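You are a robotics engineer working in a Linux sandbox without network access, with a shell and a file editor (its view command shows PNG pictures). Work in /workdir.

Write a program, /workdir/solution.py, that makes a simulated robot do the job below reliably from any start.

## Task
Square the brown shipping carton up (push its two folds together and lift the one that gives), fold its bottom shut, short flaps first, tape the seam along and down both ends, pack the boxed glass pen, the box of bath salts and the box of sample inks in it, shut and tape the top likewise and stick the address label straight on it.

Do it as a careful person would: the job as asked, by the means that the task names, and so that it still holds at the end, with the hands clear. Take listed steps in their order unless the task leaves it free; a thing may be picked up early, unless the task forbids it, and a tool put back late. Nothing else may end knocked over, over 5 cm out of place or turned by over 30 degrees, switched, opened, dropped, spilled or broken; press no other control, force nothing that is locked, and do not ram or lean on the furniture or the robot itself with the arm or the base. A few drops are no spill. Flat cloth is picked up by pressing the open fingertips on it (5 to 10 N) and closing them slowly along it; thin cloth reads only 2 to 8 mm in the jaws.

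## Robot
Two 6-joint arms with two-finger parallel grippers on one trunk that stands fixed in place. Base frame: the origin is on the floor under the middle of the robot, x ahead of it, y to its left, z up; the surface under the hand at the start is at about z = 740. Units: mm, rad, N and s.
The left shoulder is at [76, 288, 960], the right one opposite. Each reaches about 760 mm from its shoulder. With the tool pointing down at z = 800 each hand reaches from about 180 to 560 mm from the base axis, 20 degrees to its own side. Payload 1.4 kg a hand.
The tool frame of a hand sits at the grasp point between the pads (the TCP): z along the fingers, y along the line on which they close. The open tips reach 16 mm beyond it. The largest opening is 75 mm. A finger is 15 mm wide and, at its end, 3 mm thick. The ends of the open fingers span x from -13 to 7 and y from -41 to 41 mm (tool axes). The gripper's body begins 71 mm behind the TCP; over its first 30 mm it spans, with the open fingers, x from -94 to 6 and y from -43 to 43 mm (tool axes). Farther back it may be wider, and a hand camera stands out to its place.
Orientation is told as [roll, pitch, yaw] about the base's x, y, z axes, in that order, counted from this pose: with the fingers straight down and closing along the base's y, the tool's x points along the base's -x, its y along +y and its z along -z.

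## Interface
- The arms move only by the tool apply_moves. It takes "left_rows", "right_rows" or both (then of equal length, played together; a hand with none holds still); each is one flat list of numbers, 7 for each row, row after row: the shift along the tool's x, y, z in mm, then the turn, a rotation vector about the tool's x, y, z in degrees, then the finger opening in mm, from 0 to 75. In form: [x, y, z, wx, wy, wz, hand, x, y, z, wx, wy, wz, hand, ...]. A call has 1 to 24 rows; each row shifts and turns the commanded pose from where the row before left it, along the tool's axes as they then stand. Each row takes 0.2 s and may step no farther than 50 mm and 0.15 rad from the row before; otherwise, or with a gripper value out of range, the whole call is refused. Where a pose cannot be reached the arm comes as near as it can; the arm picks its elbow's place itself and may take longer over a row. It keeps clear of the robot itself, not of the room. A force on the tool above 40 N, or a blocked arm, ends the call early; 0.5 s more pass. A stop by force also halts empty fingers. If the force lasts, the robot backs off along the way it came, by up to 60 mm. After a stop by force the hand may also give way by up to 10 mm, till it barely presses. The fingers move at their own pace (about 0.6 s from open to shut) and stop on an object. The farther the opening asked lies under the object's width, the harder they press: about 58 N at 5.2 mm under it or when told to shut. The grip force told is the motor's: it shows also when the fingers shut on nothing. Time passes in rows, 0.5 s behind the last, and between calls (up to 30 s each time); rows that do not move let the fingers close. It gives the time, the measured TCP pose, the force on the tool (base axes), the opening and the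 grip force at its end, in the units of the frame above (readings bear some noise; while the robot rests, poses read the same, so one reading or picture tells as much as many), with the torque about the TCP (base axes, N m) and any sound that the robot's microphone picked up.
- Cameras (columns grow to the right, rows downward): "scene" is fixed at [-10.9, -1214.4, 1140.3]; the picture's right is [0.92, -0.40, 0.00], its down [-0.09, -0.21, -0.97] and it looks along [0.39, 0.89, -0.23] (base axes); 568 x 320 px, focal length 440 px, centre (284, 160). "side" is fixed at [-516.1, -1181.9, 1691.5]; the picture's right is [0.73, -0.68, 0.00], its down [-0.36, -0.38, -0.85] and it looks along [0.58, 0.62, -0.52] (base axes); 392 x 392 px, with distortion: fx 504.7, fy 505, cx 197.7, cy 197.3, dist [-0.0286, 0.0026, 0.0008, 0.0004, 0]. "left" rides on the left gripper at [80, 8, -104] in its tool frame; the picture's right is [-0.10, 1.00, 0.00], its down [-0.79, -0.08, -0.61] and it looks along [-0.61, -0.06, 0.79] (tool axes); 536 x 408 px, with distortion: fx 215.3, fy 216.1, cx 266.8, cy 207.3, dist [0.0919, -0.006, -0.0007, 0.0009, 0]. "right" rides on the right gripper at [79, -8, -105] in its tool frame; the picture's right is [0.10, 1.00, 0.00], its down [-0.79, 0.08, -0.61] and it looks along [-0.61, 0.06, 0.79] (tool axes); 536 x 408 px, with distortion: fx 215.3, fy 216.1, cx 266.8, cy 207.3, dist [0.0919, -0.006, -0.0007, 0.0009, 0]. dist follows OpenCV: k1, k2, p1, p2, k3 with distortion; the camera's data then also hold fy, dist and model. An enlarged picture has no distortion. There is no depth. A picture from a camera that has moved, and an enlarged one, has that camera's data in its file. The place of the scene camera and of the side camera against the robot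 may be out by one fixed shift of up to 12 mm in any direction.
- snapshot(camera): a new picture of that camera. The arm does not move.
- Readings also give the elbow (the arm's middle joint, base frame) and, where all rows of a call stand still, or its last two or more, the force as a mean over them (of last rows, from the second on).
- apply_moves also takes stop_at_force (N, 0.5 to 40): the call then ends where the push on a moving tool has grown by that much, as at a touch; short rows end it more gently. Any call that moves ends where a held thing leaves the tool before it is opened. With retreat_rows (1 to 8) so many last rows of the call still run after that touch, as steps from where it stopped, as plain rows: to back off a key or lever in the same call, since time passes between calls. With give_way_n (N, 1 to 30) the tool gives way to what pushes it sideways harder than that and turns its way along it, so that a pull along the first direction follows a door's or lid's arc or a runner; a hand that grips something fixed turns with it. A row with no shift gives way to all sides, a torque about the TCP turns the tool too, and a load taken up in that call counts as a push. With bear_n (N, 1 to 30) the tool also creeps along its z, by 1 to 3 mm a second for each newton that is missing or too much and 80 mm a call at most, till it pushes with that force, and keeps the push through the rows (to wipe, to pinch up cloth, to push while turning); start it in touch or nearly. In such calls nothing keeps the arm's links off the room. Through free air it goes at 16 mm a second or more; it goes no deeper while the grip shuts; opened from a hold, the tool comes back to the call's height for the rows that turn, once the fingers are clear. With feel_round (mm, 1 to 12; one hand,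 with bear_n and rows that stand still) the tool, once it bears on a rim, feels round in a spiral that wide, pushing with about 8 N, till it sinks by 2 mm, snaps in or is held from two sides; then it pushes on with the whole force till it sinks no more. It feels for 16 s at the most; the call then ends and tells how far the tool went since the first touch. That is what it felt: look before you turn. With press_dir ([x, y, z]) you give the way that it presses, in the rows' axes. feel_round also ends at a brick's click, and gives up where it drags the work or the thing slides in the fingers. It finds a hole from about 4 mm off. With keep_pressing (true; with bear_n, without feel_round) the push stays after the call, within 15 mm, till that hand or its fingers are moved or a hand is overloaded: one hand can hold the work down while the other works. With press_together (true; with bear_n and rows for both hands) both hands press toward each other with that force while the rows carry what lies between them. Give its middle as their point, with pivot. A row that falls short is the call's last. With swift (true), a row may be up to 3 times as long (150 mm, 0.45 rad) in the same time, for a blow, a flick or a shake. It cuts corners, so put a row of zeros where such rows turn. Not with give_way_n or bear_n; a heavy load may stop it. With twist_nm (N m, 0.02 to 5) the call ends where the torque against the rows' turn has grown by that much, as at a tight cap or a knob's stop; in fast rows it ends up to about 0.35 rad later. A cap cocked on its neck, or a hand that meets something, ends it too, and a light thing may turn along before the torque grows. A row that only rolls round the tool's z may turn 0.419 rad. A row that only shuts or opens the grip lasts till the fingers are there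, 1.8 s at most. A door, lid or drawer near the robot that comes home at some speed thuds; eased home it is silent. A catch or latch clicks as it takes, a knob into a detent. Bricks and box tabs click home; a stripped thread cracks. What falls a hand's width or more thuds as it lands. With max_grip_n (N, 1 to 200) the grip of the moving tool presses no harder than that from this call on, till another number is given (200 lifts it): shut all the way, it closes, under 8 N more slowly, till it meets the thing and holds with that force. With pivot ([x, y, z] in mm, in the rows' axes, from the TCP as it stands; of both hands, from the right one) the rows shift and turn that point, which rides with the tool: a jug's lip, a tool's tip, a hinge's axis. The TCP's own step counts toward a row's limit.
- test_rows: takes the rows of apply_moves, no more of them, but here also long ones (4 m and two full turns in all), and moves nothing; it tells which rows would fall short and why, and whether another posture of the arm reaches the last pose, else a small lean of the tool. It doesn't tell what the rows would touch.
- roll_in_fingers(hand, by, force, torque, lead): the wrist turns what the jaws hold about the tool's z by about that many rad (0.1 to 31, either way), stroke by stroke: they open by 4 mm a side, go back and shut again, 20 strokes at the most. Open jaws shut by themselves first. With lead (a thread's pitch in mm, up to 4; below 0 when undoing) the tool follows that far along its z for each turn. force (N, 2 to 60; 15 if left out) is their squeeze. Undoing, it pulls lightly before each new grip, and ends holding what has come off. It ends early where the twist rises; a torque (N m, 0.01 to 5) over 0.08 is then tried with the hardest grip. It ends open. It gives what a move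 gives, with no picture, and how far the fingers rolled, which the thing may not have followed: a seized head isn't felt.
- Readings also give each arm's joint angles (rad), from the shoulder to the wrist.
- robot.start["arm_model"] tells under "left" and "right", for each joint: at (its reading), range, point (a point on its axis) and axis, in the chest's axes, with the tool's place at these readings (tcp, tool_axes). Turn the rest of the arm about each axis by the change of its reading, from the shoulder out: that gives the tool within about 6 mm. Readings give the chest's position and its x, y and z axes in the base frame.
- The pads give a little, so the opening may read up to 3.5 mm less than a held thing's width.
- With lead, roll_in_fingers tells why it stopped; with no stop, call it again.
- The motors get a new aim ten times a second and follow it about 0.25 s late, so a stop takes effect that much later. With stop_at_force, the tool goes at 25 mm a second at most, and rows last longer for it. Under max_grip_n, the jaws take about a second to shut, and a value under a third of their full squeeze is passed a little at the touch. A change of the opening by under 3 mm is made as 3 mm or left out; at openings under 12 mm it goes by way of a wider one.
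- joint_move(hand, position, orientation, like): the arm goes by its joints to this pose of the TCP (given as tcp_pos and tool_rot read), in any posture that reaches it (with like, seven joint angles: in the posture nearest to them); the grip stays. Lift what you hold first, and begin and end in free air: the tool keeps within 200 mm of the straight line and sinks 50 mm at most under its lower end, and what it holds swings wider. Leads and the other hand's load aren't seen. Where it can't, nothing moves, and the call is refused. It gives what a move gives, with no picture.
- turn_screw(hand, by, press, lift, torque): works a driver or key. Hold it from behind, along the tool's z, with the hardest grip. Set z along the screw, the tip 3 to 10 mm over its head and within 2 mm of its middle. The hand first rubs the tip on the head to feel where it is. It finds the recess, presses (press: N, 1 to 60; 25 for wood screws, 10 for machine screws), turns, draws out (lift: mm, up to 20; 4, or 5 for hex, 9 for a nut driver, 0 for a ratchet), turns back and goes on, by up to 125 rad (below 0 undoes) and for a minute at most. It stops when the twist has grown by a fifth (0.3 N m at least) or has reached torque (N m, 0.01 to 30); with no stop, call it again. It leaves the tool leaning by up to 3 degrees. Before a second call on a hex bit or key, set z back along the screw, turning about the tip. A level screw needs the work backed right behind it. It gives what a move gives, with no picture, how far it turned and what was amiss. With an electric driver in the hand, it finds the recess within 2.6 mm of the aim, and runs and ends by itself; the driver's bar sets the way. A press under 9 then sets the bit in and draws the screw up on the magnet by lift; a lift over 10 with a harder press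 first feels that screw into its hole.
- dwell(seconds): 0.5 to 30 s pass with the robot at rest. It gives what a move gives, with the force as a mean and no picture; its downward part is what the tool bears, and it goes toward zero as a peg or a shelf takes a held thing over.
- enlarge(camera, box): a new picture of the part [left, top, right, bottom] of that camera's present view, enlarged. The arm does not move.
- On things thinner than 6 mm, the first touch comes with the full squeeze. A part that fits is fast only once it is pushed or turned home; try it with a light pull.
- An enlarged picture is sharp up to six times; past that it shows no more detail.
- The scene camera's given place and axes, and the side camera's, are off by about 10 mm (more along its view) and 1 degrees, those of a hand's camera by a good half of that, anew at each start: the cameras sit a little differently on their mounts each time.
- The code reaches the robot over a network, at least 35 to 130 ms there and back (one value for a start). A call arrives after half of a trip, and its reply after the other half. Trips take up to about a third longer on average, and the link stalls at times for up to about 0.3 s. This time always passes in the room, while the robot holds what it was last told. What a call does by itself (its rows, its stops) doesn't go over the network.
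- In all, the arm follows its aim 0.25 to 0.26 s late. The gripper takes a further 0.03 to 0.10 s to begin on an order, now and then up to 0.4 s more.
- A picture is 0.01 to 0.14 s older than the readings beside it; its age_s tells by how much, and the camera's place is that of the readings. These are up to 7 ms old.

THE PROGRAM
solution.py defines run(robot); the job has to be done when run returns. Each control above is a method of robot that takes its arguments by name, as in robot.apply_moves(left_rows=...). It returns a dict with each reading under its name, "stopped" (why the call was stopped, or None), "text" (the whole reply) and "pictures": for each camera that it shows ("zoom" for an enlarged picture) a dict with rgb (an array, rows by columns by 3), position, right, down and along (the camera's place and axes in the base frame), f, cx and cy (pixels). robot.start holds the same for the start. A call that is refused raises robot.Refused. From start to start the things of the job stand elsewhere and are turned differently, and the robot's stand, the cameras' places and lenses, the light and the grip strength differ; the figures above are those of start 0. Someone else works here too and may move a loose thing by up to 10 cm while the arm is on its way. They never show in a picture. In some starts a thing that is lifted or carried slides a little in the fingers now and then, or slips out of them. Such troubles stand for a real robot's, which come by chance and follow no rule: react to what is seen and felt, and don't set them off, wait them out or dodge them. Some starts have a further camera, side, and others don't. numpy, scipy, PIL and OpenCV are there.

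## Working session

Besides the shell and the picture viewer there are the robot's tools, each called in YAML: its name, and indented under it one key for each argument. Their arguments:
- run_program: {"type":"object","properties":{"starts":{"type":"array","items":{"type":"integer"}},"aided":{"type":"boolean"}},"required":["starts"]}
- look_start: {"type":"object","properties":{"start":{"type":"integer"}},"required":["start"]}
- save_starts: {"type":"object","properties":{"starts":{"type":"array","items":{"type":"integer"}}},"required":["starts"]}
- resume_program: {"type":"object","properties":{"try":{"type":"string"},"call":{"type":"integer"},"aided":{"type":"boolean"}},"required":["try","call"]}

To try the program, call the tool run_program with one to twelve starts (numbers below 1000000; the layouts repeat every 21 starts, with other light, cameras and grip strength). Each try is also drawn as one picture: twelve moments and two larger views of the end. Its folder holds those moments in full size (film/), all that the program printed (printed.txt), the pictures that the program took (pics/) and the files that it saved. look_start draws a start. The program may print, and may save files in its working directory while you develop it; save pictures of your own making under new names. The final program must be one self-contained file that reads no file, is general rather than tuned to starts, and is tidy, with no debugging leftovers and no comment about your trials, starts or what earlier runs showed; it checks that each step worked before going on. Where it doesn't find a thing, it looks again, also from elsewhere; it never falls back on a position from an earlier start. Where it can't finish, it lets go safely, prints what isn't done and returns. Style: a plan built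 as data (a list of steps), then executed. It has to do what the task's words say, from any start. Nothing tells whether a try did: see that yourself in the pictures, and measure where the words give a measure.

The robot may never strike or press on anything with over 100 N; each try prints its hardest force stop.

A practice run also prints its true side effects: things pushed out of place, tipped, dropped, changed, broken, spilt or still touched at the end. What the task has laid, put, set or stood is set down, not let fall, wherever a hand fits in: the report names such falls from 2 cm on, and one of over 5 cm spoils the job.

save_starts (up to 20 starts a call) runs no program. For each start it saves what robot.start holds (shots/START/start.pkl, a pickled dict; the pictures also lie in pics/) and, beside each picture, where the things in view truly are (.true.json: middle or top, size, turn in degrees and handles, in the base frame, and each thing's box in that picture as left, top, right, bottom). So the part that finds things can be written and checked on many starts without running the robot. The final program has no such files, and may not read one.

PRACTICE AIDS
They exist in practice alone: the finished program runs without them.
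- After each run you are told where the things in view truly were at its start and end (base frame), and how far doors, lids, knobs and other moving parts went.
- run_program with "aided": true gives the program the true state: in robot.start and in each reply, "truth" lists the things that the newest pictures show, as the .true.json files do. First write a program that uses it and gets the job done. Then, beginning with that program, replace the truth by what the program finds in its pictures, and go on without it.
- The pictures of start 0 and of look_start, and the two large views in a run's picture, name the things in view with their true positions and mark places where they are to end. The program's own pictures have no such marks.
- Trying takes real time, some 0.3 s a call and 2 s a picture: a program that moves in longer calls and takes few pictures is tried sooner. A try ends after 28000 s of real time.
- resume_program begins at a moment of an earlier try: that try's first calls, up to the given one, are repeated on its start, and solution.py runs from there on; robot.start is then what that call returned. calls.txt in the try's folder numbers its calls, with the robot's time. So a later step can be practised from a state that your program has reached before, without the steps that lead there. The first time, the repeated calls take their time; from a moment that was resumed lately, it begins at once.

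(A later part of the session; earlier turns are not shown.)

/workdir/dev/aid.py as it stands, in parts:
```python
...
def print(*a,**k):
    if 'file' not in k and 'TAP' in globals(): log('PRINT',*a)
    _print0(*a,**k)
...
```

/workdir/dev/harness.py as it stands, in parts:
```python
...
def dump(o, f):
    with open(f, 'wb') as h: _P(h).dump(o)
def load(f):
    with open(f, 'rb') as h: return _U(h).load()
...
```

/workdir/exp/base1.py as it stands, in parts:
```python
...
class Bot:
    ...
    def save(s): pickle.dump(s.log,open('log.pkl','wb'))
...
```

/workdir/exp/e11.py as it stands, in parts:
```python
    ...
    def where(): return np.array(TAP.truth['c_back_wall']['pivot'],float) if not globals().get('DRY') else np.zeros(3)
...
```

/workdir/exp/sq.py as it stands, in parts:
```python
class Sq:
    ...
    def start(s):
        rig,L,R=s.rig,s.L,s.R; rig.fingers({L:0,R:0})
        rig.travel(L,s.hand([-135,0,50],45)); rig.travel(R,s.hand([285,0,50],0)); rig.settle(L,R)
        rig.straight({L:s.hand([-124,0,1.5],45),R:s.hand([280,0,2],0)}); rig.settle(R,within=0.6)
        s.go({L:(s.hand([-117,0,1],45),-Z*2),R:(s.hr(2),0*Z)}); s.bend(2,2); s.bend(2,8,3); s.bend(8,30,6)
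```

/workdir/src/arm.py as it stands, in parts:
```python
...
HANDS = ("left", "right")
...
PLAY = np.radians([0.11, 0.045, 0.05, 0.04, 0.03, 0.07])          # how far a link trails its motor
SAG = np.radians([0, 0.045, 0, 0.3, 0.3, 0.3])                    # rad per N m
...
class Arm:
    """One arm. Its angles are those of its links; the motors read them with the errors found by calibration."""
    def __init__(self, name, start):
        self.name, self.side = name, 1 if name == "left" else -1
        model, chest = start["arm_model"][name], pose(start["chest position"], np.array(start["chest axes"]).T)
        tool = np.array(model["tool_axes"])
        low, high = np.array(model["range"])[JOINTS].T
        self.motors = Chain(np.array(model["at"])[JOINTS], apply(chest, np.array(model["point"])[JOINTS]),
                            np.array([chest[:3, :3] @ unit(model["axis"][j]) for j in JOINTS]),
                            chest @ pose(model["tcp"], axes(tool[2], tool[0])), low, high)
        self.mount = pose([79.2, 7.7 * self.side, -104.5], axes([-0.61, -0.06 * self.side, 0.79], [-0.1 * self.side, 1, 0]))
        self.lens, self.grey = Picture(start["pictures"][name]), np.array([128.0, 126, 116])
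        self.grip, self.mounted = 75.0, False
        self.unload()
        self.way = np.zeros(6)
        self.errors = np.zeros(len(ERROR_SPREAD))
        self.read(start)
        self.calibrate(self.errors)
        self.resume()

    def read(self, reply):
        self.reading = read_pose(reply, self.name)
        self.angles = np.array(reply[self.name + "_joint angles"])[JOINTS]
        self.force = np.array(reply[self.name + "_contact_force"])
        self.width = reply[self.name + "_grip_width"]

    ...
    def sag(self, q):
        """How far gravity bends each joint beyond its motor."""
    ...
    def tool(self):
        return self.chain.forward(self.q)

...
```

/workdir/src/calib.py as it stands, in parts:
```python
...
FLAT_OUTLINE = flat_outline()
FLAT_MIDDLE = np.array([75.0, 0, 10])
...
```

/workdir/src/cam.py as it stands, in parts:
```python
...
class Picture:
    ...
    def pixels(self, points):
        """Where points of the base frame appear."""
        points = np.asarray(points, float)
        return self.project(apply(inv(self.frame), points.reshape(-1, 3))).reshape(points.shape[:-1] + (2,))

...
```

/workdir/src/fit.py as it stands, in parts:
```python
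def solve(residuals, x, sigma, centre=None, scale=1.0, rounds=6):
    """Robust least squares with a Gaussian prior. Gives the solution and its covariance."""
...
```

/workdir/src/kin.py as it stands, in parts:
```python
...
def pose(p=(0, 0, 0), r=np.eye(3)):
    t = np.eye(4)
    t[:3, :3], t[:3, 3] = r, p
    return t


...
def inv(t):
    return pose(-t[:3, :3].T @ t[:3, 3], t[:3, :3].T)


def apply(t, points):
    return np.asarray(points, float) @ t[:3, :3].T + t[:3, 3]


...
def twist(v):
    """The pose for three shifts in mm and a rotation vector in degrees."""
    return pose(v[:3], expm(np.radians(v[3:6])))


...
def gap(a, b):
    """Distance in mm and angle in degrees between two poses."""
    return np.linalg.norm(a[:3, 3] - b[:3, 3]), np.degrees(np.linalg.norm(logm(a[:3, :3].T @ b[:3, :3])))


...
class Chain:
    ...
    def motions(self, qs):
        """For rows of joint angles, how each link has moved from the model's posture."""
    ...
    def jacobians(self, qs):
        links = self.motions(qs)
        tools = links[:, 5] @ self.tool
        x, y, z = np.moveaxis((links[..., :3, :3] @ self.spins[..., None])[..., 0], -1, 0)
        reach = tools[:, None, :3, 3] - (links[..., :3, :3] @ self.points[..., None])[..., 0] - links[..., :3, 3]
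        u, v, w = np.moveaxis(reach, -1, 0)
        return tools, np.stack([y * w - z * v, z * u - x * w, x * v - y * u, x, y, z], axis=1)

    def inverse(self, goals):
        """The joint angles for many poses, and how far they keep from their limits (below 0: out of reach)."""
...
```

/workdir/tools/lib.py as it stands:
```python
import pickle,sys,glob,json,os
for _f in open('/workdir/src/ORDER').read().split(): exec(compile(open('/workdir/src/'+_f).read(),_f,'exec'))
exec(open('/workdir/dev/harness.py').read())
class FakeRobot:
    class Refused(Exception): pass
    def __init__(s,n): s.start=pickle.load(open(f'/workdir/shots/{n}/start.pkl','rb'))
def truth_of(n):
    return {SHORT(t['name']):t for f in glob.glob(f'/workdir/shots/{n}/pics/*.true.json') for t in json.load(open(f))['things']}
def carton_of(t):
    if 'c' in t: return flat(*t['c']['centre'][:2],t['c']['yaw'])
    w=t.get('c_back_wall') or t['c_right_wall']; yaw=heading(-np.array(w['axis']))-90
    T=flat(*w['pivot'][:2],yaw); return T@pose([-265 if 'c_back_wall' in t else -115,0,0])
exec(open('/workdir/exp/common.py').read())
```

```bash
cd /workdir && cat > /tmp/cal18.py <<'EOF'
exec(open('/workdir/tools/lib.py').read())
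np.set_printoptions(precision=2,suppress=True,linewidth=200)
out={}
for n in (12,9,0):
  d=f'runs/059_start{n}'; rows=load(d+'/calrows.pkl'); arm=Arm('left',FakeRobot(n).start); m=arm.motors
  cams=[]
  for j in sorted(glob.glob(d+'/pics/*_left.json')):
      c=json.load(open(j)); cams.append(pose(c['position'],np.array([c['right'],c['down'],c['along']]).T))
  cams=np.array(cams); mount=inv(arm.reading)@cams[0]; T=cams@inv(mount); new=[]
  for r in rows:
      k=np.argmin([gap(t,r[5])[0]+3*gap(t,r[5])[1] for t in T]); g=gap(T[k],r[5])
      if g[0]>20: print('no picture',r[0]); continue
      if g[0]>1: print(n,r[0],np.round(g,1),end=' | ')
      q=m.inverse(T[k])[0][0]-m.inverse(r[5])[0][0]
      new.append((r[1]+q,r[4]+q,np.round((r[4]+arm.sag(r[4])-r[1])/PLAY),r[2],r[6],g[0]))
  out[n]=new; print(len(cams),len(new))
pickle.dump(out,open('/tmp/calnew.pkl','wb'))
EOF
python3 /tmp/cal18.py | grep -v "^no picture" | cut -c1-900; python3 /tmp/cal18.py | grep -c "no picture"
```

```text
12 151 [1.7 0.2] | 12 153 [1.4 0.3] | 12 157 [1.4 0.1] | 12 159 [1.6 0.1] | 12 163 [1.6 0.1] | 12 167 [1.3 0.1] | 12 170 [1.2 0.2] | 12 172 [2.1 0.1] | 12 174 [2.1 0.2] | 12 176 [2.3 0.2] | 12 178 [2.  0.1] | 12 180 [1.8 0.2] | 12 182 [1.9 0.2] | 12 184 [2.3 0.2] | 12 186 [3.2 0.4] | 12 190 [1.8 0.2] | 12 194 [1.4 0.3] | 12 198 [1.9 0.2] | 12 200 [1.3 0. ] | 12 202 [1.1 0.1] | 12 204 [1.3 0. ] | 12 206 [1.2 0.1] | 12 208 [1.4 0.1] | 12 210 [1.2 0.1] | 12 216 [1.5 0.2] | 12 218 [1.4 0.2] | 12 220 [2.9 0.6] | 12 228 [1.7 0.1] | 12 230 [1.7 0.2] | 12 232 [1.  0.2] | 12 234 [2.4 0.1] | 12 236 [1.7 0.1] | 12 238 [2.  0.2] | 12 240 [2.1 0.2] | 12 242 [2.2 0.2] | 12 247 [2.1 0. ] | 12 249 [1.2 0. ] | 12 251 [1.2 0.1] | 12 253 [1.5 0.1] | 12 257 [1.4 0.1] | 12 259 [1.6 0.1] | 12 262 [2.  0.2] | 93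 55
9 56 [1.5 0.1] | 9 58 [2.1 0.2] | 9 60 [1.8 0.1] | 9 62 [2.3 0.2] | 9 64 [2.2 0.2] | 9 78 [1.6 0.1] | 9 80 [1.1 0. ] | 9 82 [1.2 0.1] | 9 84 [1.3 0.1] | 9 86 [1.  0.1] | 9 88 [1.2 0.1] | 9 90 [1.  0.1] | 9 98 [1.3 0.1] | 9 102 [1.7 0.1] | 9 104 [1.7 0.1] | 9 106 [1.2 0.1] | 9 108 [1.5 0.1] | 9 110 [1.7 0.1] | 9 114 [1.3 0.2] | 9 122 [1.9 0.2] | 9 128 [1.1 0.1] | 9 132 [1.3 0.1] | 9 134 [1.6 0.1] | 9 136 [1.3 0.1] | 9 148 [1.7 0.1] | 9 150 [2.  0.1] | 9 152 [1.9 0.1] | 9 154 [1.8 0.1] | 69 38
0 99 [1.1 0.1] | 0 109 [1.  0.1] | 0 117 [1.3 0.4] | 0 129 [1.6 0.1] | 0 131 [1.7 0.1] | 0 133 [1.6 0.1] | 0 135 [2.  0.2] | 0 137 [2.  0.1] | 0 139 [1.4 0.2] | 0 141 [1.6 0. ] | 0 143 [1.6 0.1] | 0 145 [1.5 0.1] | 0 147 [1.4 0.2] | 0 149 [1.3 0.1] | 0 151 [1.3 0.1] | 0 153 [1.5 0.1] | 0 155 [1.8 0.1] | 0 157 [1.5 0.1] | 0 159 [1.3 0.1] | 0 161 [1.9 0.1] | 0 163 [1.7 0.1] | 0 165 [1.5 0. ] | 0 167 [1.6 0.1] | 0 173 [1.8 0.1] | 0 175 [1.4 0.1] | 0 177 [1.4 0. ] | 0 179 [1.7 0.2] | 0 190 [1.3 0.2] | 0 192 [1.  0.2] | 0 198 [1.5 0.1] | 73 55
0
```

```bash
cd /workdir && cat > /tmp/cal19.py <<'EOF'
exec(open('/workdir/tools/lib.py').read())
np.set_printoptions(precision=2,suppress=True,linewidth=200)
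DD=pickle.load(open('/tmp/calnew.pkl','rb'))
for n in (12,9,0):
  old=load(f'runs/059_start{n}/calrows.pkl'); rows=DD[n]; arm=Arm('left',FakeRobot(n).start); m=arm.motors
  tr={int(l.split()[0]):l for l in open(f'runs/059_start{n}/trace.txt')}
  A=np.array([r[1] for r in rows]); Wy=np.array([r[2] for r in rows]); TR=np.array([r[3] for r in rows]); mid=np.array([apply(r[4],FLAT_MIDDLE) for r in rows]); loc=np.array([apply(inv(t),p) for t,p in zip(TR,mid)])
  sag=np.array([arm.sag(a) for a in A]); A0=np.array([r[4] for r in old]); tor=sag/np.where(SAG>0,SAG,1)
  for mode in ('old','new','new+'):
    def res(x,w=1):
        q=(A0 if mode=='old' else A)+sag-PLAY*Wy+np.radians(x[:6]); dq=0*q
        if mode=='new+': q=q+np.radians(x[20:26]*Wy+x[26:32]*tor+x[32:38]*np.tanh(tor/.05))
        for _ in range(6):
                W=np.r_[1,1,1,[np.exp(x[16])*1000]*3]; J=m.jacobians(q+dq)[1]*W[:,None]; lam=np.exp(x[15])*50
                dq=.4*dq+.6*(J.swapaxes(1,2)@np.linalg.solve(J@J.swapaxes(1,2)+lam**2*np.eye(6),np.tile(np.r_[x[6:9],0,0,0],(len(q),1))[...,None]))[...,0]
        T=m.motions(q+dq)[:,5]@m.tool@twist(x[9:15])
        p=(T[:,:3,:3]@loc[...,None])[...,0]+T[:,:3,3]+x[17:20]
        return np.hstack([mid-p,w*np.degrees(Rotation.from_matrix(TR[:,:3,:3]@T[:,:3,:3].swapaxes(1,2)).as_rotvec())])
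    x,_=solve(lambda x:res(x,2).ravel(),np.r_[np.zeros(6),10,np.zeros(31)],np.r_[[4]*6,30,30,30,1,1,1,.5,.5,.5,2,2,3,3,3,[.3]*18],np.zeros(38),scale=.7,rounds=25)
    E=res(x); d=np.linalg.norm(E[:,:3],axis=1); print(n,mode,x[:9],'lam',(np.exp(x[15])*50).round(),'rho',(np.exp(x[16])*1000).round(),'pct',np.percentile(d,[50,80,95,100]).round(1))
  print('   ',x[20:26],x[26:32],x[32:38])
  print('    short calls:',[(old[k][0],d[k].round(0)) for k in range(len(d)) if float(tr[old[k][0]-1].split()[2])<1.0])
  for k in np.argsort(-d)[:5]: print('   ',old[k][0],tr[old[k][0]-1].split()[2],np.degrees(A[k]).round(0),E[k].round(1))
EOF
python3 /tmp/cal19.py | sed 's/np.float64//g; s/\. / /g; s/  */ /g'
```

```text
12 old [-0.71 -0.75 1.09 4.98 -0.6 0.23 23.73 -4.73 -2.7 ] lam 50.0 rho 1333.0 pct [ 2.2 3.7 11.7 17.2]
12 new [-0.74 -0.82 1.25 4.86 -0.67 0.18 23.02 -5.3 -2 ] lam 53.0 rho 1284.0 pct [ 2.2 4 11.5 17.4]
12 new+ [-0.71 -1.72 1.65 5.12 -0.65 0.22 23.8 -5.65 -4.73] lam 45.0 rho 1272.0 pct [ 2.1 4 11 18.6]
 [0.01 0 0.06 0.04 0.02 0.03] [ 0 0.03 0 -0.09 -0.14 -0 ] [ 0 -0.01 0 0.03 0.05 -0.04]
 short calls: [(159, (1.0)), (161, (1.0)), (163, (1.0)), (165, (1.0)), (167, (2.0)), (170, (1.0)), (174, (4.0)), (176, (3.0)), (178, (1.0)), (180, (2.0)), (182, (2.0)), (184, (0.0)), (192, (4.0)), (194, (1.0)), (196, (3.0)), (200, (3.0)), (202, (3.0)), (204, (4.0)), (206, (5.0)), (208, (3.0)), (214, (3.0)), (218, (4.0)), (220, (14.0)), (230, (2.0)), (232, (1.0)), (240, (4.0)), (242, (3.0)), (245, (2.0)), (249, (1.0)), (257, (19.0))]
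 257 +0.9 [ 65 38 55 54 104 69.] [ 3.1 -11.2 14.5 -1.6 -1.3 0.1]
 220 +0.8 [ 66 56 32 72 114 -1.] [ -0 4.6 -13.4 1.3 1.2 -0.4]
 253 +1.1 [ 23 67 31 57 27 102.] [-10.9 -3 -1.3 0.3 0.3 -0.4]
 255 +1.3 [46 63 36 51 70 70.] [-7.3 -8 -0.5 0 0.4 -0.9]
 224 +1.0 [26 47 33 81 49 15.] [-8.8 -4.7 1.6 0.3 0.6 -1 ]
9 old [ -0.73 -0.7 0.4 -4.56 -2.9 0.72 -17.27 3.44 -0.6 ] lam 53.0 rho 733.0 pct [2.3 4.2 6.7 8.7]
9 new [ -0.79 -0.73 0.35 -4.46 -2.89 0.7 -17.6 3.67 -0.74] lam 54.0 rho 706.0 pct [2.2 3.9 7.2 9 ]
9 new+ [ -0.83 -1.18 0.62 -4.27 -3.01 0.63 -15.42 2.18 -1.06] lam 21.0 rho 969.0 pct [2.1 3.8 7.1 9.2]
 [-0.09 0.02 0.01 -0.02 -0.16 -0.01] [ 0 0.03 0 -0.17 0.04 0.01] [ 0 -0.01 0 -0.02 0.07 0.06]
 short calls: [(58, (5.0)), (62, (3.0)), (64, (2.0)), (78, (2.0)), (80, (3.0)), (82, (2.0)), (84, (1.0)), (86, (1.0)), (94, (2.0)), (98, (5.0)), (108, (2.0)), (110, (1.0)), (122, (1.0)), (126, (1.0)), (128, (0.0)), (130, (1.0)), (132, (1.0)), (134, (2.0)), (136, (1.0)), (150, (1.0)), (152, (7.0)), (154, (4.0)), (159, (8.0)), (161, (2.0))]
 157 +1.2 [27 57 37 71 54 41.] [ 7.7 -2.3 -4.5 -0 1.1 -0 ]
 159 +0.9 [34 40 43 80 75 21.] [ 4.9 -2.1 -5.4 0 0.2 -0.8]
 152 +0.9 [ 43 59 26 65 92 -99.] [ 5.7 -0.1 -4 -0.2 -0.3 0.2]
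 163 +1.7 [24 74 35 48 38 92.] [ 4.9 -1.6 -0.4 -0 0.4 -0.2]
 58 +0.8 [ 68 56 73 7 140 -113.] [ 1.3 3.5 -3.2 -1.2 -1.4 -1.1]
0 old [ 0.28 -0.88 1.03 4.45 -0.41 -5.81 27.39 -4.4 -6.76] lam 52.0 rho 1887.0 pct [2 3.3 5.2 7.4]
0 new [ 0.26 -0.9 1.16 4.34 -0.39 -5.79 27.23 -4.75 -5.79] lam 54.0 rho 1803.0 pct [2.2 3.1 5.2 7.4]
0 new+ [ 0.28 -1.1 1.1 4.41 -0.37 -5.76 27.26 -5.33 -6.05] lam 55.0 rho 1936.0 pct [2.2 2.9 5.1 6.6]
 [-0.04 -0.02 0.03 -0 -0.01 0.02] [ 0 0.01 0 0.03 -0.07 -0 ] [ 0 -0.01 0 0.05 0.12 0.01]
 short calls: [(91, (4.0)), (95, (4.0)), (97, (6.0)), (99, (6.0)), (101, (2.0)), (103, (3.0)), (105, (2.0)), (107, (1.0)), (109, (3.0)), (115, (1.0)), (117, (1.0)), (119, (3.0)), (121, (2.0)), (123, (1.0)), (127, (2.0)), (133, (4.0)), (141, (0.0)), (143, (2.0)), (145, (3.0)), (147, (3.0)), (149, (1.0)), (151, (1.0)), (153, (1.0)), (155, (0.0)), (157, (1.0)), (159, (0.0)), (161, (2.0)), (163, (1.0)), (165, (1.0)), (167, (1.0)), (175, (3.0)), (177, (2.0)), (179, (3.0)), (184, (3.0)), (186, (2.0)), (188, (2.0)), (190, (2.0)), (192, (5.0))]
 182 +1.1 [ 57 3 132 -8 85 100.] [ 6.4 0.5 -1.6 -0.2 0.6 0 ]
 97 +0.8 [ 34 -17 156 -21 50 110.] [ 5.3 -1.5 -2.5 -0.3 0.3 -0.5]
 99 +0.7 [ 33 11 157 -47 45 97.] [ 5.4 -1.1 -1.9 -0.3 0.1 -0.7]
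 192 +0.7 [ 57 58 41 58 83 104.] [-0.5 -4.4 1.7 -0.1 -0 -0.3]
 89 +1.1 [ 37 -8 106 53 62 40.] [ 1.9 -3.6 -2.1 -0.1 -0.2 -0.7]
```

```bash
cd /workdir && cat > /tmp/cal20.py <<'EOF'
exec(open('/workdir/tools/lib.py').read())
np.set_printoptions(precision=1,suppress=True,linewidth=200)
R=pickle.load(open('/tmp/calrows.pkl','rb')); out={h:[] for h in HANDS}
for name in HANDS:
 for n in range(13):
  rows=[r for r in R if r[:2]==(n,name)]; arm=Arm(name,FakeRobot(n).start); m=arm.motors; C=carton_of(truth_of(n))
  Q=np.array([r[2] for r in rows]); TR=np.array([r[3] for r in rows]); mid=apply(C,FLAT_MIDDLE); loc=np.array([apply(inv(t),mid) for t in TR])
  def res(x,w=1):
        q=Q+np.radians(x[:6]); dq=0*q
        for _ in range(6):
                W=np.r_[1,1,1,[1300]*3]; J=m.jacobians(q+dq)[1]*W[:,None]
                dq=.4*dq+.6*(J.swapaxes(1,2)@np.linalg.solve(J@J.swapaxes(1,2)+50**2*np.eye(6),np.tile(np.r_[x[6:9],0,0,0],(len(q),1))[...,None]))[...,0]
        T=m.motions(q+dq)[:,5]@m.tool@twist(x[9:15])
        p=(T[:,:3,:3]@loc[...,None])[...,0]+T[:,:3,3]
        return np.hstack([mid-p,w*np.degrees(Rotation.from_matrix(TR[:,:3,:3]@T[:,:3,:3].swapaxes(1,2)).as_rotvec())])
  x,_=solve(lambda x:res(x,2).ravel(),np.zeros(15),np.r_[.6,.6,.6,4,4,4,30,30,30,1,1,1,.4,.4,.4],scale=.7,rounds=25)
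  out[name].append(x); print(name[0],n,x[:6],x[6:9],np.median(np.linalg.norm(res(x)[:,:3],axis=1)).round(1),round(FakeRobot(n).start['chest position'][2]))
 X_=np.array(out[name]); A=X_[:,3:6]; w=np.linalg.lstsq(np.c_[A,np.ones(13)],X_[:,6:9],rcond=None)[0]; print(w.T.round(1).tolist(),(X_[:,6:9]-np.c_[A,np.ones(13)]@w).std(0))
EOF
python3 /tmp/cal20.py | sed 's/\. / /g; s/  */ /g'
```

```text
l 0 [ 0.1 -0.1 0.1 4.6 -0.4 -5.9] [21.9 -1.7 -5.1] 1.7 960
l 1 [ 0 -0.1 -0.1 -4 0.5 -0.6] [-14.9 -5.2 1.2] 3.2 960
l 2 [ 0.7 -0.1 0.1 -1.7 3.7 -2 ] [-10.7 -6.1 -0.7] 2.4 960
l 3 [-0.3 -0.2 0 0.4 -0.5 -2.9] [3.3 0.3 0.3] 1.7 960
l 4 [-0.4 -0.1 0.4 1.2 0.8 -3.7] [ 6.1 -7.5 -0.5] 2.4 960
l 5 [-0 -0.3 -0 1 2.5 0.4] [ 1.4 -6 -3.6] 3.0 960
l 6 [ 0.1 -0.4 -0 -0.6 0.8 1.4] [-2 -2.7 -1 ] 2.6 960
l 7 [-0.3 -0.2 -0.1 -1.6 -2.8 -4.4] [-2.6 3.1 -0.7] 1.7 960
l 8 [-0 -0.3 0.1 -1 -0.3 0.4] [-2.6 -0 0.4] 1.4 960
l 9 [-0.4 -0.1 -0.1 -4.5 -2.6 0.8] [-17.5 6.7 0.7] 2.3 960
l 10 [-0.8 -0.2 0.3 2.5 -2.2 -5.5] [ 8.5 -1.2 -2.1] 2.1 960
l 11 [-0.8 -0.1 -0.1 -0.1 -2 6.2] [-3.9 4.2 1.1] 1.6 960
l 12 [-0.2 -0.5 0.2 5.4 -0.5 0.2] [26.6 5.1 -5.7] 2.1 960
[[4.2, -0.5, -0.3, 0.1], [0.2, -1.9, 0.5, -0.7], [-0.6, -0.2, 0.1, -1.1]] [2.2 2.2 1.1]
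r 0 [-0.7 0.2 0.2 -0.5 -3.8 1.1] [ 1.1 -8.6 2.2] 1.6 960
r 1 [ 0.2 -0.3 0.1 0.7 0.7 0.9] [ 6.3 -1.4 1.6] 1.4 960
r 2 [-0.5 -0.1 0.2 4 -0.8 0.4] [20.4 0.4 -3 ] 2.0 960
r 3 [-0.2 -0 0.1 -3.9 -0.5 2.3] [-12.2 -1.8 6.3] 1.6 960
r 4 [ 0.1 -0.1 0.3 -1.9 -0.6 0.5] [-4.1 -2.4 3.9] 0.8 960
r 5 [ 0.2 -0.3 0.4 0.3 0.8 2.5] [ 8 -1.2 2.5] 1.6 960
r 6 [-0.2 -0.1 0.3 1.7 -1.4 -0.2] [14.3 -4.4 2.2] 1.0 960
r 7 [ 0.3 -0.2 0.4 -0.8 1.4 1 ] [1.4 2.1 3.5] 2.3 960
r 8 [-0.3 -0.1 0.1 -2.5 -1.7 0.6] [-7.1 -3.8 4.3] 1.5 960
r 9 [ 0.2 0 0.3 0.3 2.3 -2.3] [4.8 7.4 4.9] 2.5 960
r 10 [ 0.1 -0.3 0.3 2.6 0.1 -0.4] [15.4 1.7 -1.6] 1.2 960
r 11 [ 0.2 -0.2 -0 -6.2 -0.3 -3.1] [-24 -2.4 5.9] 2.0 960
r 12 [-0.6 -0.2 0.2 0.3 -1.4 2.1] [ 5.1 -2 2.5] 1.1 960
[[4.4, 0.2, 0.4, 4.1], [0.3, 2.0, -0.4, -0.1], [-0.9, 0.4, 0.1, 2.4]] [1.2 1.4 1.2]
```

```bash
cd /workdir && sed -n '/^def draw/,/^def /p;/^def sheet/,/^def /p' dev/harness.py exp/common.py | head -30; cat > /tmp/cal21.py <<'EOF'
exec(open('/workdir/tools/lib.py').read())
rows={r[0]:r for r in load('runs/059_start12/calrows.pkl')}; job=load(glob.glob('runs/058_start12/ck_*_s3.pkl')[0])['job']; ims=[]
for n in (220,257,253):
    p=load(f'runs/059_start12/looks/{n:04d}.pkl'); r=rows[n]; p.frame=r[2]@job.rig.left.mount
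    im=cv2.resize(p.rgb.astype(np.uint8),None,fx=2,fy=2,interpolation=cv2.INTER_CUBIC)
    for s in apply(r[6],FLAT_OUTLINE):
        for u in p.pixels(np.linspace(*s,14)): cv2.circle(im,tuple(((u+.5)*2-.5).round().astype(int).tolist()),1,(0,0,255),-1)
    c=(p.pixels(apply(r[6],FLAT_MIDDLE)[None])[0]*2).astype(int); x0,y0=np.clip(c-[260,230],0,[1072-520,816-460]); ims.append(im[y0:y0+460,x0:x0+520])
Image=__import__('PIL.Image').Image; Image.fromarray(np.hstack(ims)).save('/tmp/m.png')
EOF
python3 /tmp/cal21.py
```

```text
def draw(im, pic, segs, col, scale=1):
    for a, b in segs:
        P = np.linspace(a, b, 10); P = P[P[:, 2] > 10]
        if len(P) > 1: cv2.polylines(im, [(((pic.project(P) + .5) * scale - .5) * 16).round().astype(np.int32)], False, col, 1, cv2.LINE_AA, 4)
def sheet(tiles, cols, out='/tmp/m.png'):
def sheet(tiles, cols, out='/tmp/m.png'):
    h = max(t.shape[0] for t in tiles); w = max(t.shape[1] for t in tiles)
    M = np.zeros((h * ((len(tiles) + cols - 1) // cols), w * cols, 3), np.uint8)
    for k, t in enumerate(tiles): M[k // cols * h:k // cols * h + t.shape[0], k % cols * w:k % cols * w + t.shape[1]] = t
    cv2.imwrite(out, M[..., ::-1])
def truth_carton(t=None, G=np.eye(4)):
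```

View /tmp/m.png

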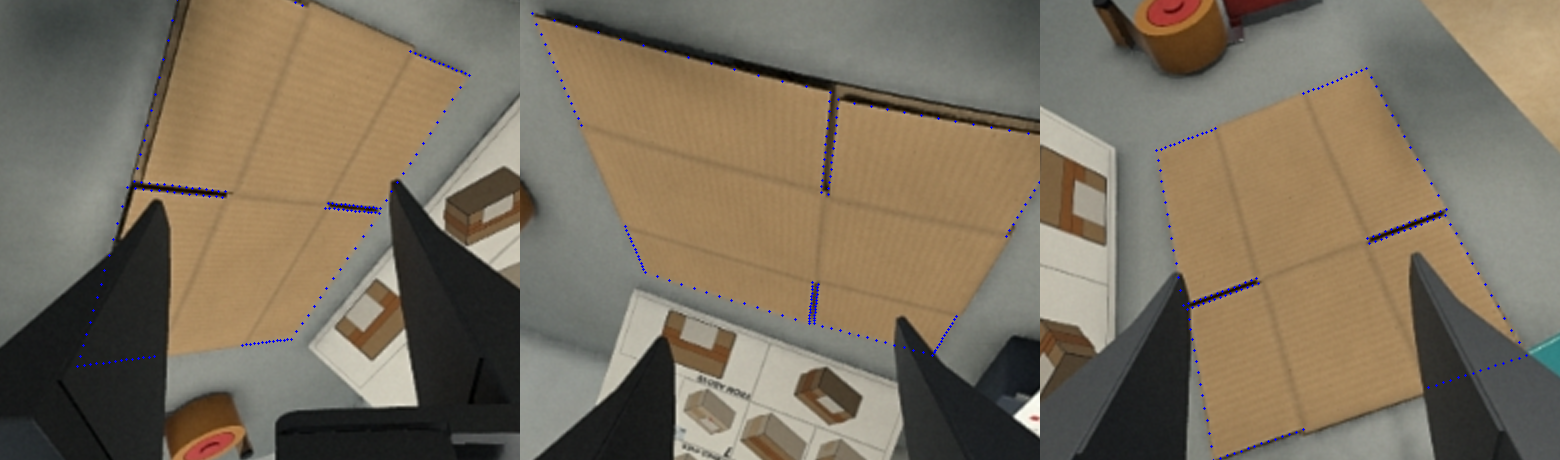

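```bash
cd /workdir && cat src/cam.py && sed -n 26,146p src/fit.py
```

```text
# ----------------------------------------------------------------------------------------------------------------------
# Pictures, and fitting models to them
# ----------------------------------------------------------------------------------------------------------------------

HUES = {"card": (54, 20, 0.32), "red": (2, 26, 0.6), "purple": (-62, 25, 0.55), "yellow": (79, 11, 0.8),
        "teal": (-176, 25, 0.6)}                                  # the tint's angle, its leeway and its strength


class Picture:
    """One picture with its lens. Points are given in the camera's frame: x right, y down, z ahead."""

    def __init__(self, data):
        self.rgb = np.asarray(data["rgb"], np.float32)
        self.height, self.width = self.rgb.shape[:2]
        self.focal = np.array([data["f"], data.get("fy", data["f"])])
        self.centre = np.array([data["cx"], data["cy"]]) - 0.5
        self.dist = np.array(data.get("dist", np.zeros(5)), float)
        self.read = pose(data["position"], axes(data["along"], data["right"]))
        self.frame, self.hidden, self.likes = self.read, np.zeros(self.rgb.shape[:2], bool), {}

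    def project(self, points):
        points = np.atleast_2d(points)
        xy = points[:, :2] / np.maximum(points[:, 2:], 1.0)
        xy *= np.minimum(1, 2.2 / np.maximum(np.linalg.norm(xy, axis=1, keepdims=True), 1e-9))
        x, y = xy.T
        k1, k2, p1, p2, k3 = self.dist
        r2 = x * x + y * y
        radial = 1 + r2 * (k1 + r2 * (k2 + r2 * k3))
        bent = np.column_stack([x * radial + 2 * p1 * x * y + p2 * (r2 + 2 * x * x),
                                y * radial + p1 * (r2 + 2 * y * y) + 2 * p2 * x * y])
        return bent * self.focal + self.centre

    def rays(self, pixels):
        matrix = np.array([[self.focal[0], 0, self.centre[0]], [0, self.focal[1], self.centre[1]], [0, 0, 1]])
        stop = (cv2.TERM_CRITERIA_COUNT, 20, 0)
        xy = cv2.undistortPointsIter(np.asarray(pixels, float).reshape(-1, 1, 2), matrix, self.dist, None, None, stop)
        return np.column_stack([xy.reshape(-1, 2), np.ones(len(xy))])

    def inside(self, pixels, border=2):
        return ((pixels >= border) & (pixels <= [self.width - 1 - border, self.height - 1 - border])).all(axis=-1)

    def pixels(self, points):
        """Where points of the base frame appear."""
        points = np.asarray(points, float)
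        return self.project(apply(inv(self.frame), points.reshape(-1, 3))).reshape(points.shape[:-1] + (2,))

    def on_plane(self, pixels, height):
        """The points of a level plane that these pixels show."""
        rays = self.rays(pixels) @ self.frame[:3, :3].T
        return self.frame[:3, 3] + rays * ((height - self.frame[2, 3]) / np.minimum(rays[:, 2], -1e-3))[:, None]

    def cover(self, own, balls):
        """Notes which pixels are hidden: by the camera's own hand, or by these balls."""
        v, u = np.mgrid[2:self.height + 2:4, 2:self.width + 2:4]
        rays, centres = unit(self.rays(np.column_stack([u.ravel(), v.ravel()]))), apply(inv(self.frame), balls[:, :3])
        behind = ((centres ** 2).sum(axis=1) - np.maximum(rays @ centres.T, 0) ** 2 < (balls[:, 3] + 5) ** 2).any(axis=1)
        self.hidden = own | np.kron(behind.reshape(u.shape), np.ones((4, 4), bool))[:self.height, :self.width]

    def clear(self, pixels):
        """Which pixels lie in the picture and are not hidden."""
        u, v = np.moveaxis(np.clip(pixels.round().astype(int), 0, [self.width - 1, self.height - 1]), -1, 0)
        return self.inside(pixels) & ~self.hidden[v, u]

    def shows(self, points):
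        """Which points of the base frame are in view."""
        return self.clear(self.pixels(points)) & ((points - self.frame[:3, 3]) @ self.frame[:3, 2] > 15)

    def find_grey(self):
        """The colour of the bare table, or None where too little of it is in view."""
        v, u = np.mgrid[2:self.height:5, 2:self.width:5].reshape(2, -1)
        x, y, _ = self.on_plane(np.column_stack([u, v]), TABLE).T
        colours = np.log(cv2.blur(self.rgb, (5, 5))[v, u] + 4)
        tints = -np.diff(colours, axis=1)
        bare = (x > 250) & (x < 750) & (np.abs(y + 150) < 650) & ~self.hidden[v, u] & (colours.mean(axis=1) > 4.2)
        bare &= (np.abs(tints[:, 0] - 0.02) < 0.13) & (np.abs(tints[:, 1] - 0.08) < 0.17)
        return np.exp(np.median(colours[bare], axis=0)) if bare.sum() > 400 else None

    @cached_property
    def colour(self):
        """The picture in units of the table's colour."""
        return ((self.rgb + 4) / self.grey).astype(np.float32)

    @cached_property
    def tint(self):
        """The logarithms of red over green and of green over blue."""
        return -np.diff(np.log(cv2.GaussianBlur(self.colour, (0, 0), 0.8)), axis=2)

    @cached_property
    def warmth(self):
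        return self.colour[..., 0] - self.colour[..., 2]

    @cached_property
    def brightness(self):
        """The logarithm of the brightness, 0 for the table."""
        return np.log(self.colour.mean(axis=2))

    def like(self, colour):
        """How much each pixel has this colour, from 0 to 1."""
        if colour not in self.likes:
            if colour == "white":
                like = np.clip(self.brightness + 0.5, 0, 1.2)
            elif colour == "grey":
                like = np.clip(1.2 - np.linalg.norm(self.tint, axis=2) / 0.25, 0, 1) * np.clip(2 + 2.5 * self.brightness, 0, 1)
            else:
                hue, leeway, full = HUES[colour]
                strength, aside = np.moveaxis(self.tint @ rot(Z, hue)[:2, :2], -1, 0)
                like = np.clip(strength / full, 0, 1) * np.clip(3 - 2.5 * np.degrees(np.arctan2(np.abs(aside), strength)) / leeway, 0, 1)
            self.likes[colour] = like.astype(np.float32)
        return self.likes[colour]


def sample(image, pixels):
    return map_coordinates(image, [pixels[..., 1], pixels[..., 0]], order=1, mode="nearest")
class Edges:
    """Where the edges of a model are found in a picture.

    Segments are given in the camera's frame. With sign 1 the feature is higher on the right of a segment
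    as the picture shows it, with -1 on its left, with 0 on either side."""

    def __init__(self, picture, feature, segments, search, least, sign=1, spacing=5.0, hidden=None):
        self.picture = picture
        index, part = along(segments, spacing)
        a, b = segments[index, 0], segments[index, 1]
        points = a + part[:, None] * (b - a)
        pixels = picture.project(points)
        tangent = picture.project(points + 0.01 * (b - a)) - pixels
        tangent /= np.linalg.norm(tangent, axis=1, keepdims=True) + 1e-9
        normal = tangent[:, ::-1] * [-1, 1]
        seen = picture.inside(pixels, 4) & (points[:, 2] > 15) & picture.clear(pixels)
        if hidden is not None:
            seen &= ~hidden(points, index)
        offsets = np.arange(-search - 1.5, search + 1.6, 0.5)
        line = pixels[:, None] + offsets[None, :, None] * normal[:, None]
        profile = sum(sample(feature, line + k * tangent[:, None]) for k in (-1.2, 0, 1.2)) / 3
        slope = gaussian_filter1d(profile, 1.4, axis=1, order=1) * 2
        sign = np.broadcast_to(sign, len(segments))[index, None]
        slope = np.where(sign == 0, np.abs(slope), slope * sign)
        slope[~picture.clear(line)] = 0
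        peak = (slope[:, 3:-3] >= slope[:, 2:-4]) & (slope[:, 3:-3] >= slope[:, 4:-2])
        score = np.minimum(slope[:, 3:-3], 4 * least) + 0.05 * slope[:, 3:-3]
        j = np.argmax(peak * score * (1 - 0.4 * np.abs(offsets[3:-3]) / search), axis=1) + 3
        k = np.arange(len(j))
        before, here, after = slope[k, j - 1], slope[k, j], slope[k, j + 1]
        shift = offsets[j] + 0.25 * np.clip((before - after) / np.minimum(before - 2 * here + after, -1e-6), -1, 1)
        found = seen & (here > least) & peak[k, j - 3]
        self.expected = np.bincount(index[seen], minlength=len(segments))
        self.index, self.part, self.normal = index[found], part[found], normal[found]
        self.pixels = (pixels + shift[:, None] * normal)[found]

    def residuals(self, segments):
        a, b = segments[self.index, 0], segments[self.index, 1]
        pixels = self.picture.project(a + self.part[:, None] * (b - a)) if len(a) else self.pixels
        return ((pixels - self.pixels) * self.normal).sum(axis=1)

    def support(self, segments, within=1.0):
        """For each segment, how many of its places lie on an edge."""
        return np.bincount(self.index[np.abs(self.residuals(segments)) < within], minlength=len(self.expected))


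def chain_of(points):
    points = np.asarray(points, float)
    return np.stack([points[:-1], points[1:]], axis=1)


Fit = namedtuple("Fit", "x share count spread")


class Outline:
    """The outer outline of a group of boxes as a picture shows it, with the boxes on its right.

    Parts of it that lie behind the other boxes, or within so many pixels of another part, are left out."""

    def __init__(self, picture, boxes, others=(), apart=2.0):
        self.picture, self.boxes, self.others, self.apart = picture, boxes, others, apart
        self.eye, shared = picture.frame[:3, 3], np.equal(*SIGNS[BOX_EDGES.T])
        picks = []
        for k, box in enumerate(boxes):
            facing = SIGNS[BOX_EDGES[:, 0]] * apply(inv(box.frame), self.eye) > box.half
            rim = BOX_EDGES[(facing & shared).sum(axis=1) == 1]
            a, b = (box.corners() - self.eye)[rim.T]
            picks.append(8 * k + np.where((np.cross(a, b) @ (box.frame[:3, 3] - self.eye) > 0)[:, None], rim, rim[:, ::-1]))
        self.picks = np.vstack(picks)
        self.segments = self.moved(np.vstack([box.corners() for box in boxes]))
        self.outward = unit(np.cross(self.segments[:, 1], self.segments[:, 0]))

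    def moved(self, corners):
        """Its segments in the camera's frame, for other places of the boxes' corners."""
        return apply(inv(self.picture.frame), corners[self.picks])

    def hidden(self, points, index):
        pixel = self.outward[index] * np.linalg.norm(points, axis=1, keepdims=True) / self.picture.focal[0]
        rays = (points + np.multiply.outer([0.5, self.apart], pixel)) @ self.picture.frame[:3, :3].T
        return np.any([np.isfinite(box.entry(self.eye, rays)) for box in self.boxes]
                      + [box.entry(self.eye, rays) < 1 for box in self.others], axis=(0, 1))

    def flanks(self, offset, spacing):
        """Points of the base frame so many mm inside and outside of the outline."""
        index, part = along(self.segments, spacing)
        points = self.segments[index, 0] + part[:, None] * (self.segments[index, 1] - self.segments[index, 0])
        keep = ~self.hidden(points, index)
        return apply(self.picture.frame, points[keep] + np.multiply.outer([-offset, offset], self.outward[index[keep]]))


def sweep(pictures, colour, shape, frames, reach, step, plane=(X, Y)):
    """The frame at which a shape's outline fits a colour best, among these and their shifts in a plane."""
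    grid = np.arange(-reach, reach + 0.1, step)
    shifts = np.stack(np.meshgrid(grid, grid), axis=-1).reshape(-1, 2) @ np.array(plane)
    scores = np.zeros((len(frames), len(shifts)))
    for picture in pictures:
        like = cv2.GaussianBlur(picture.like(colour), (0, 0), 1.5)
        for k, frame in enumerate(frames):
            boxes = shape(frame)
            spacing = np.clip(max(box.half.max() for box in boxes) / 5, 8, 30)
            points = Outline(picture, boxes).flanks(0.7 * step, spacing)[:, None] + shifts[:, None]
            pixels = picture.pixels(points)
            u, v = np.moveaxis(np.clip(pixels.round().astype(int), 0, [picture.width - 1, picture.height - 1]), -1, 0)
            scores[k] += (np.subtract(*like[v, u]) * picture.clear(pixels).all(axis=0)).sum(axis=1)
    k, shift = np.unravel_index(scores.argmax(), scores.shape)
    return shifted(frames[k], shifts[shift])


def fit_outline(pictures, colour, shape, spread, others=(), searches=(9, 5, 3)):
    """Lays the outline of shape(x) on the edges of a colour. x is expected near 0, within its spread."""
    x = np.zeros(len(spread))
    for search in searches:
        outlines = [Outline(picture, shape(x), others, search) for picture in pictures]
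        found = [Edges(o.picture, o.picture.like(colour), o.segments, search, 0.06, hidden=o.hidden) for o in outlines]

        def residuals(x):
            corners = np.vstack([box.corners() for box in shape(x)])
            return np.concatenate([edges.residuals(outline.moved(corners)) for outline, edges in zip(outlines, found)])
        x, covariance = solve(residuals, x, spread, scale=search / 3, rounds=3)
    count = (np.abs(residuals(x)) < 2.5).sum()
    return Fit(x, count / max(sum(edges.expected.sum() for edges in found), 1), count, np.sqrt(np.diag(covariance)))
```

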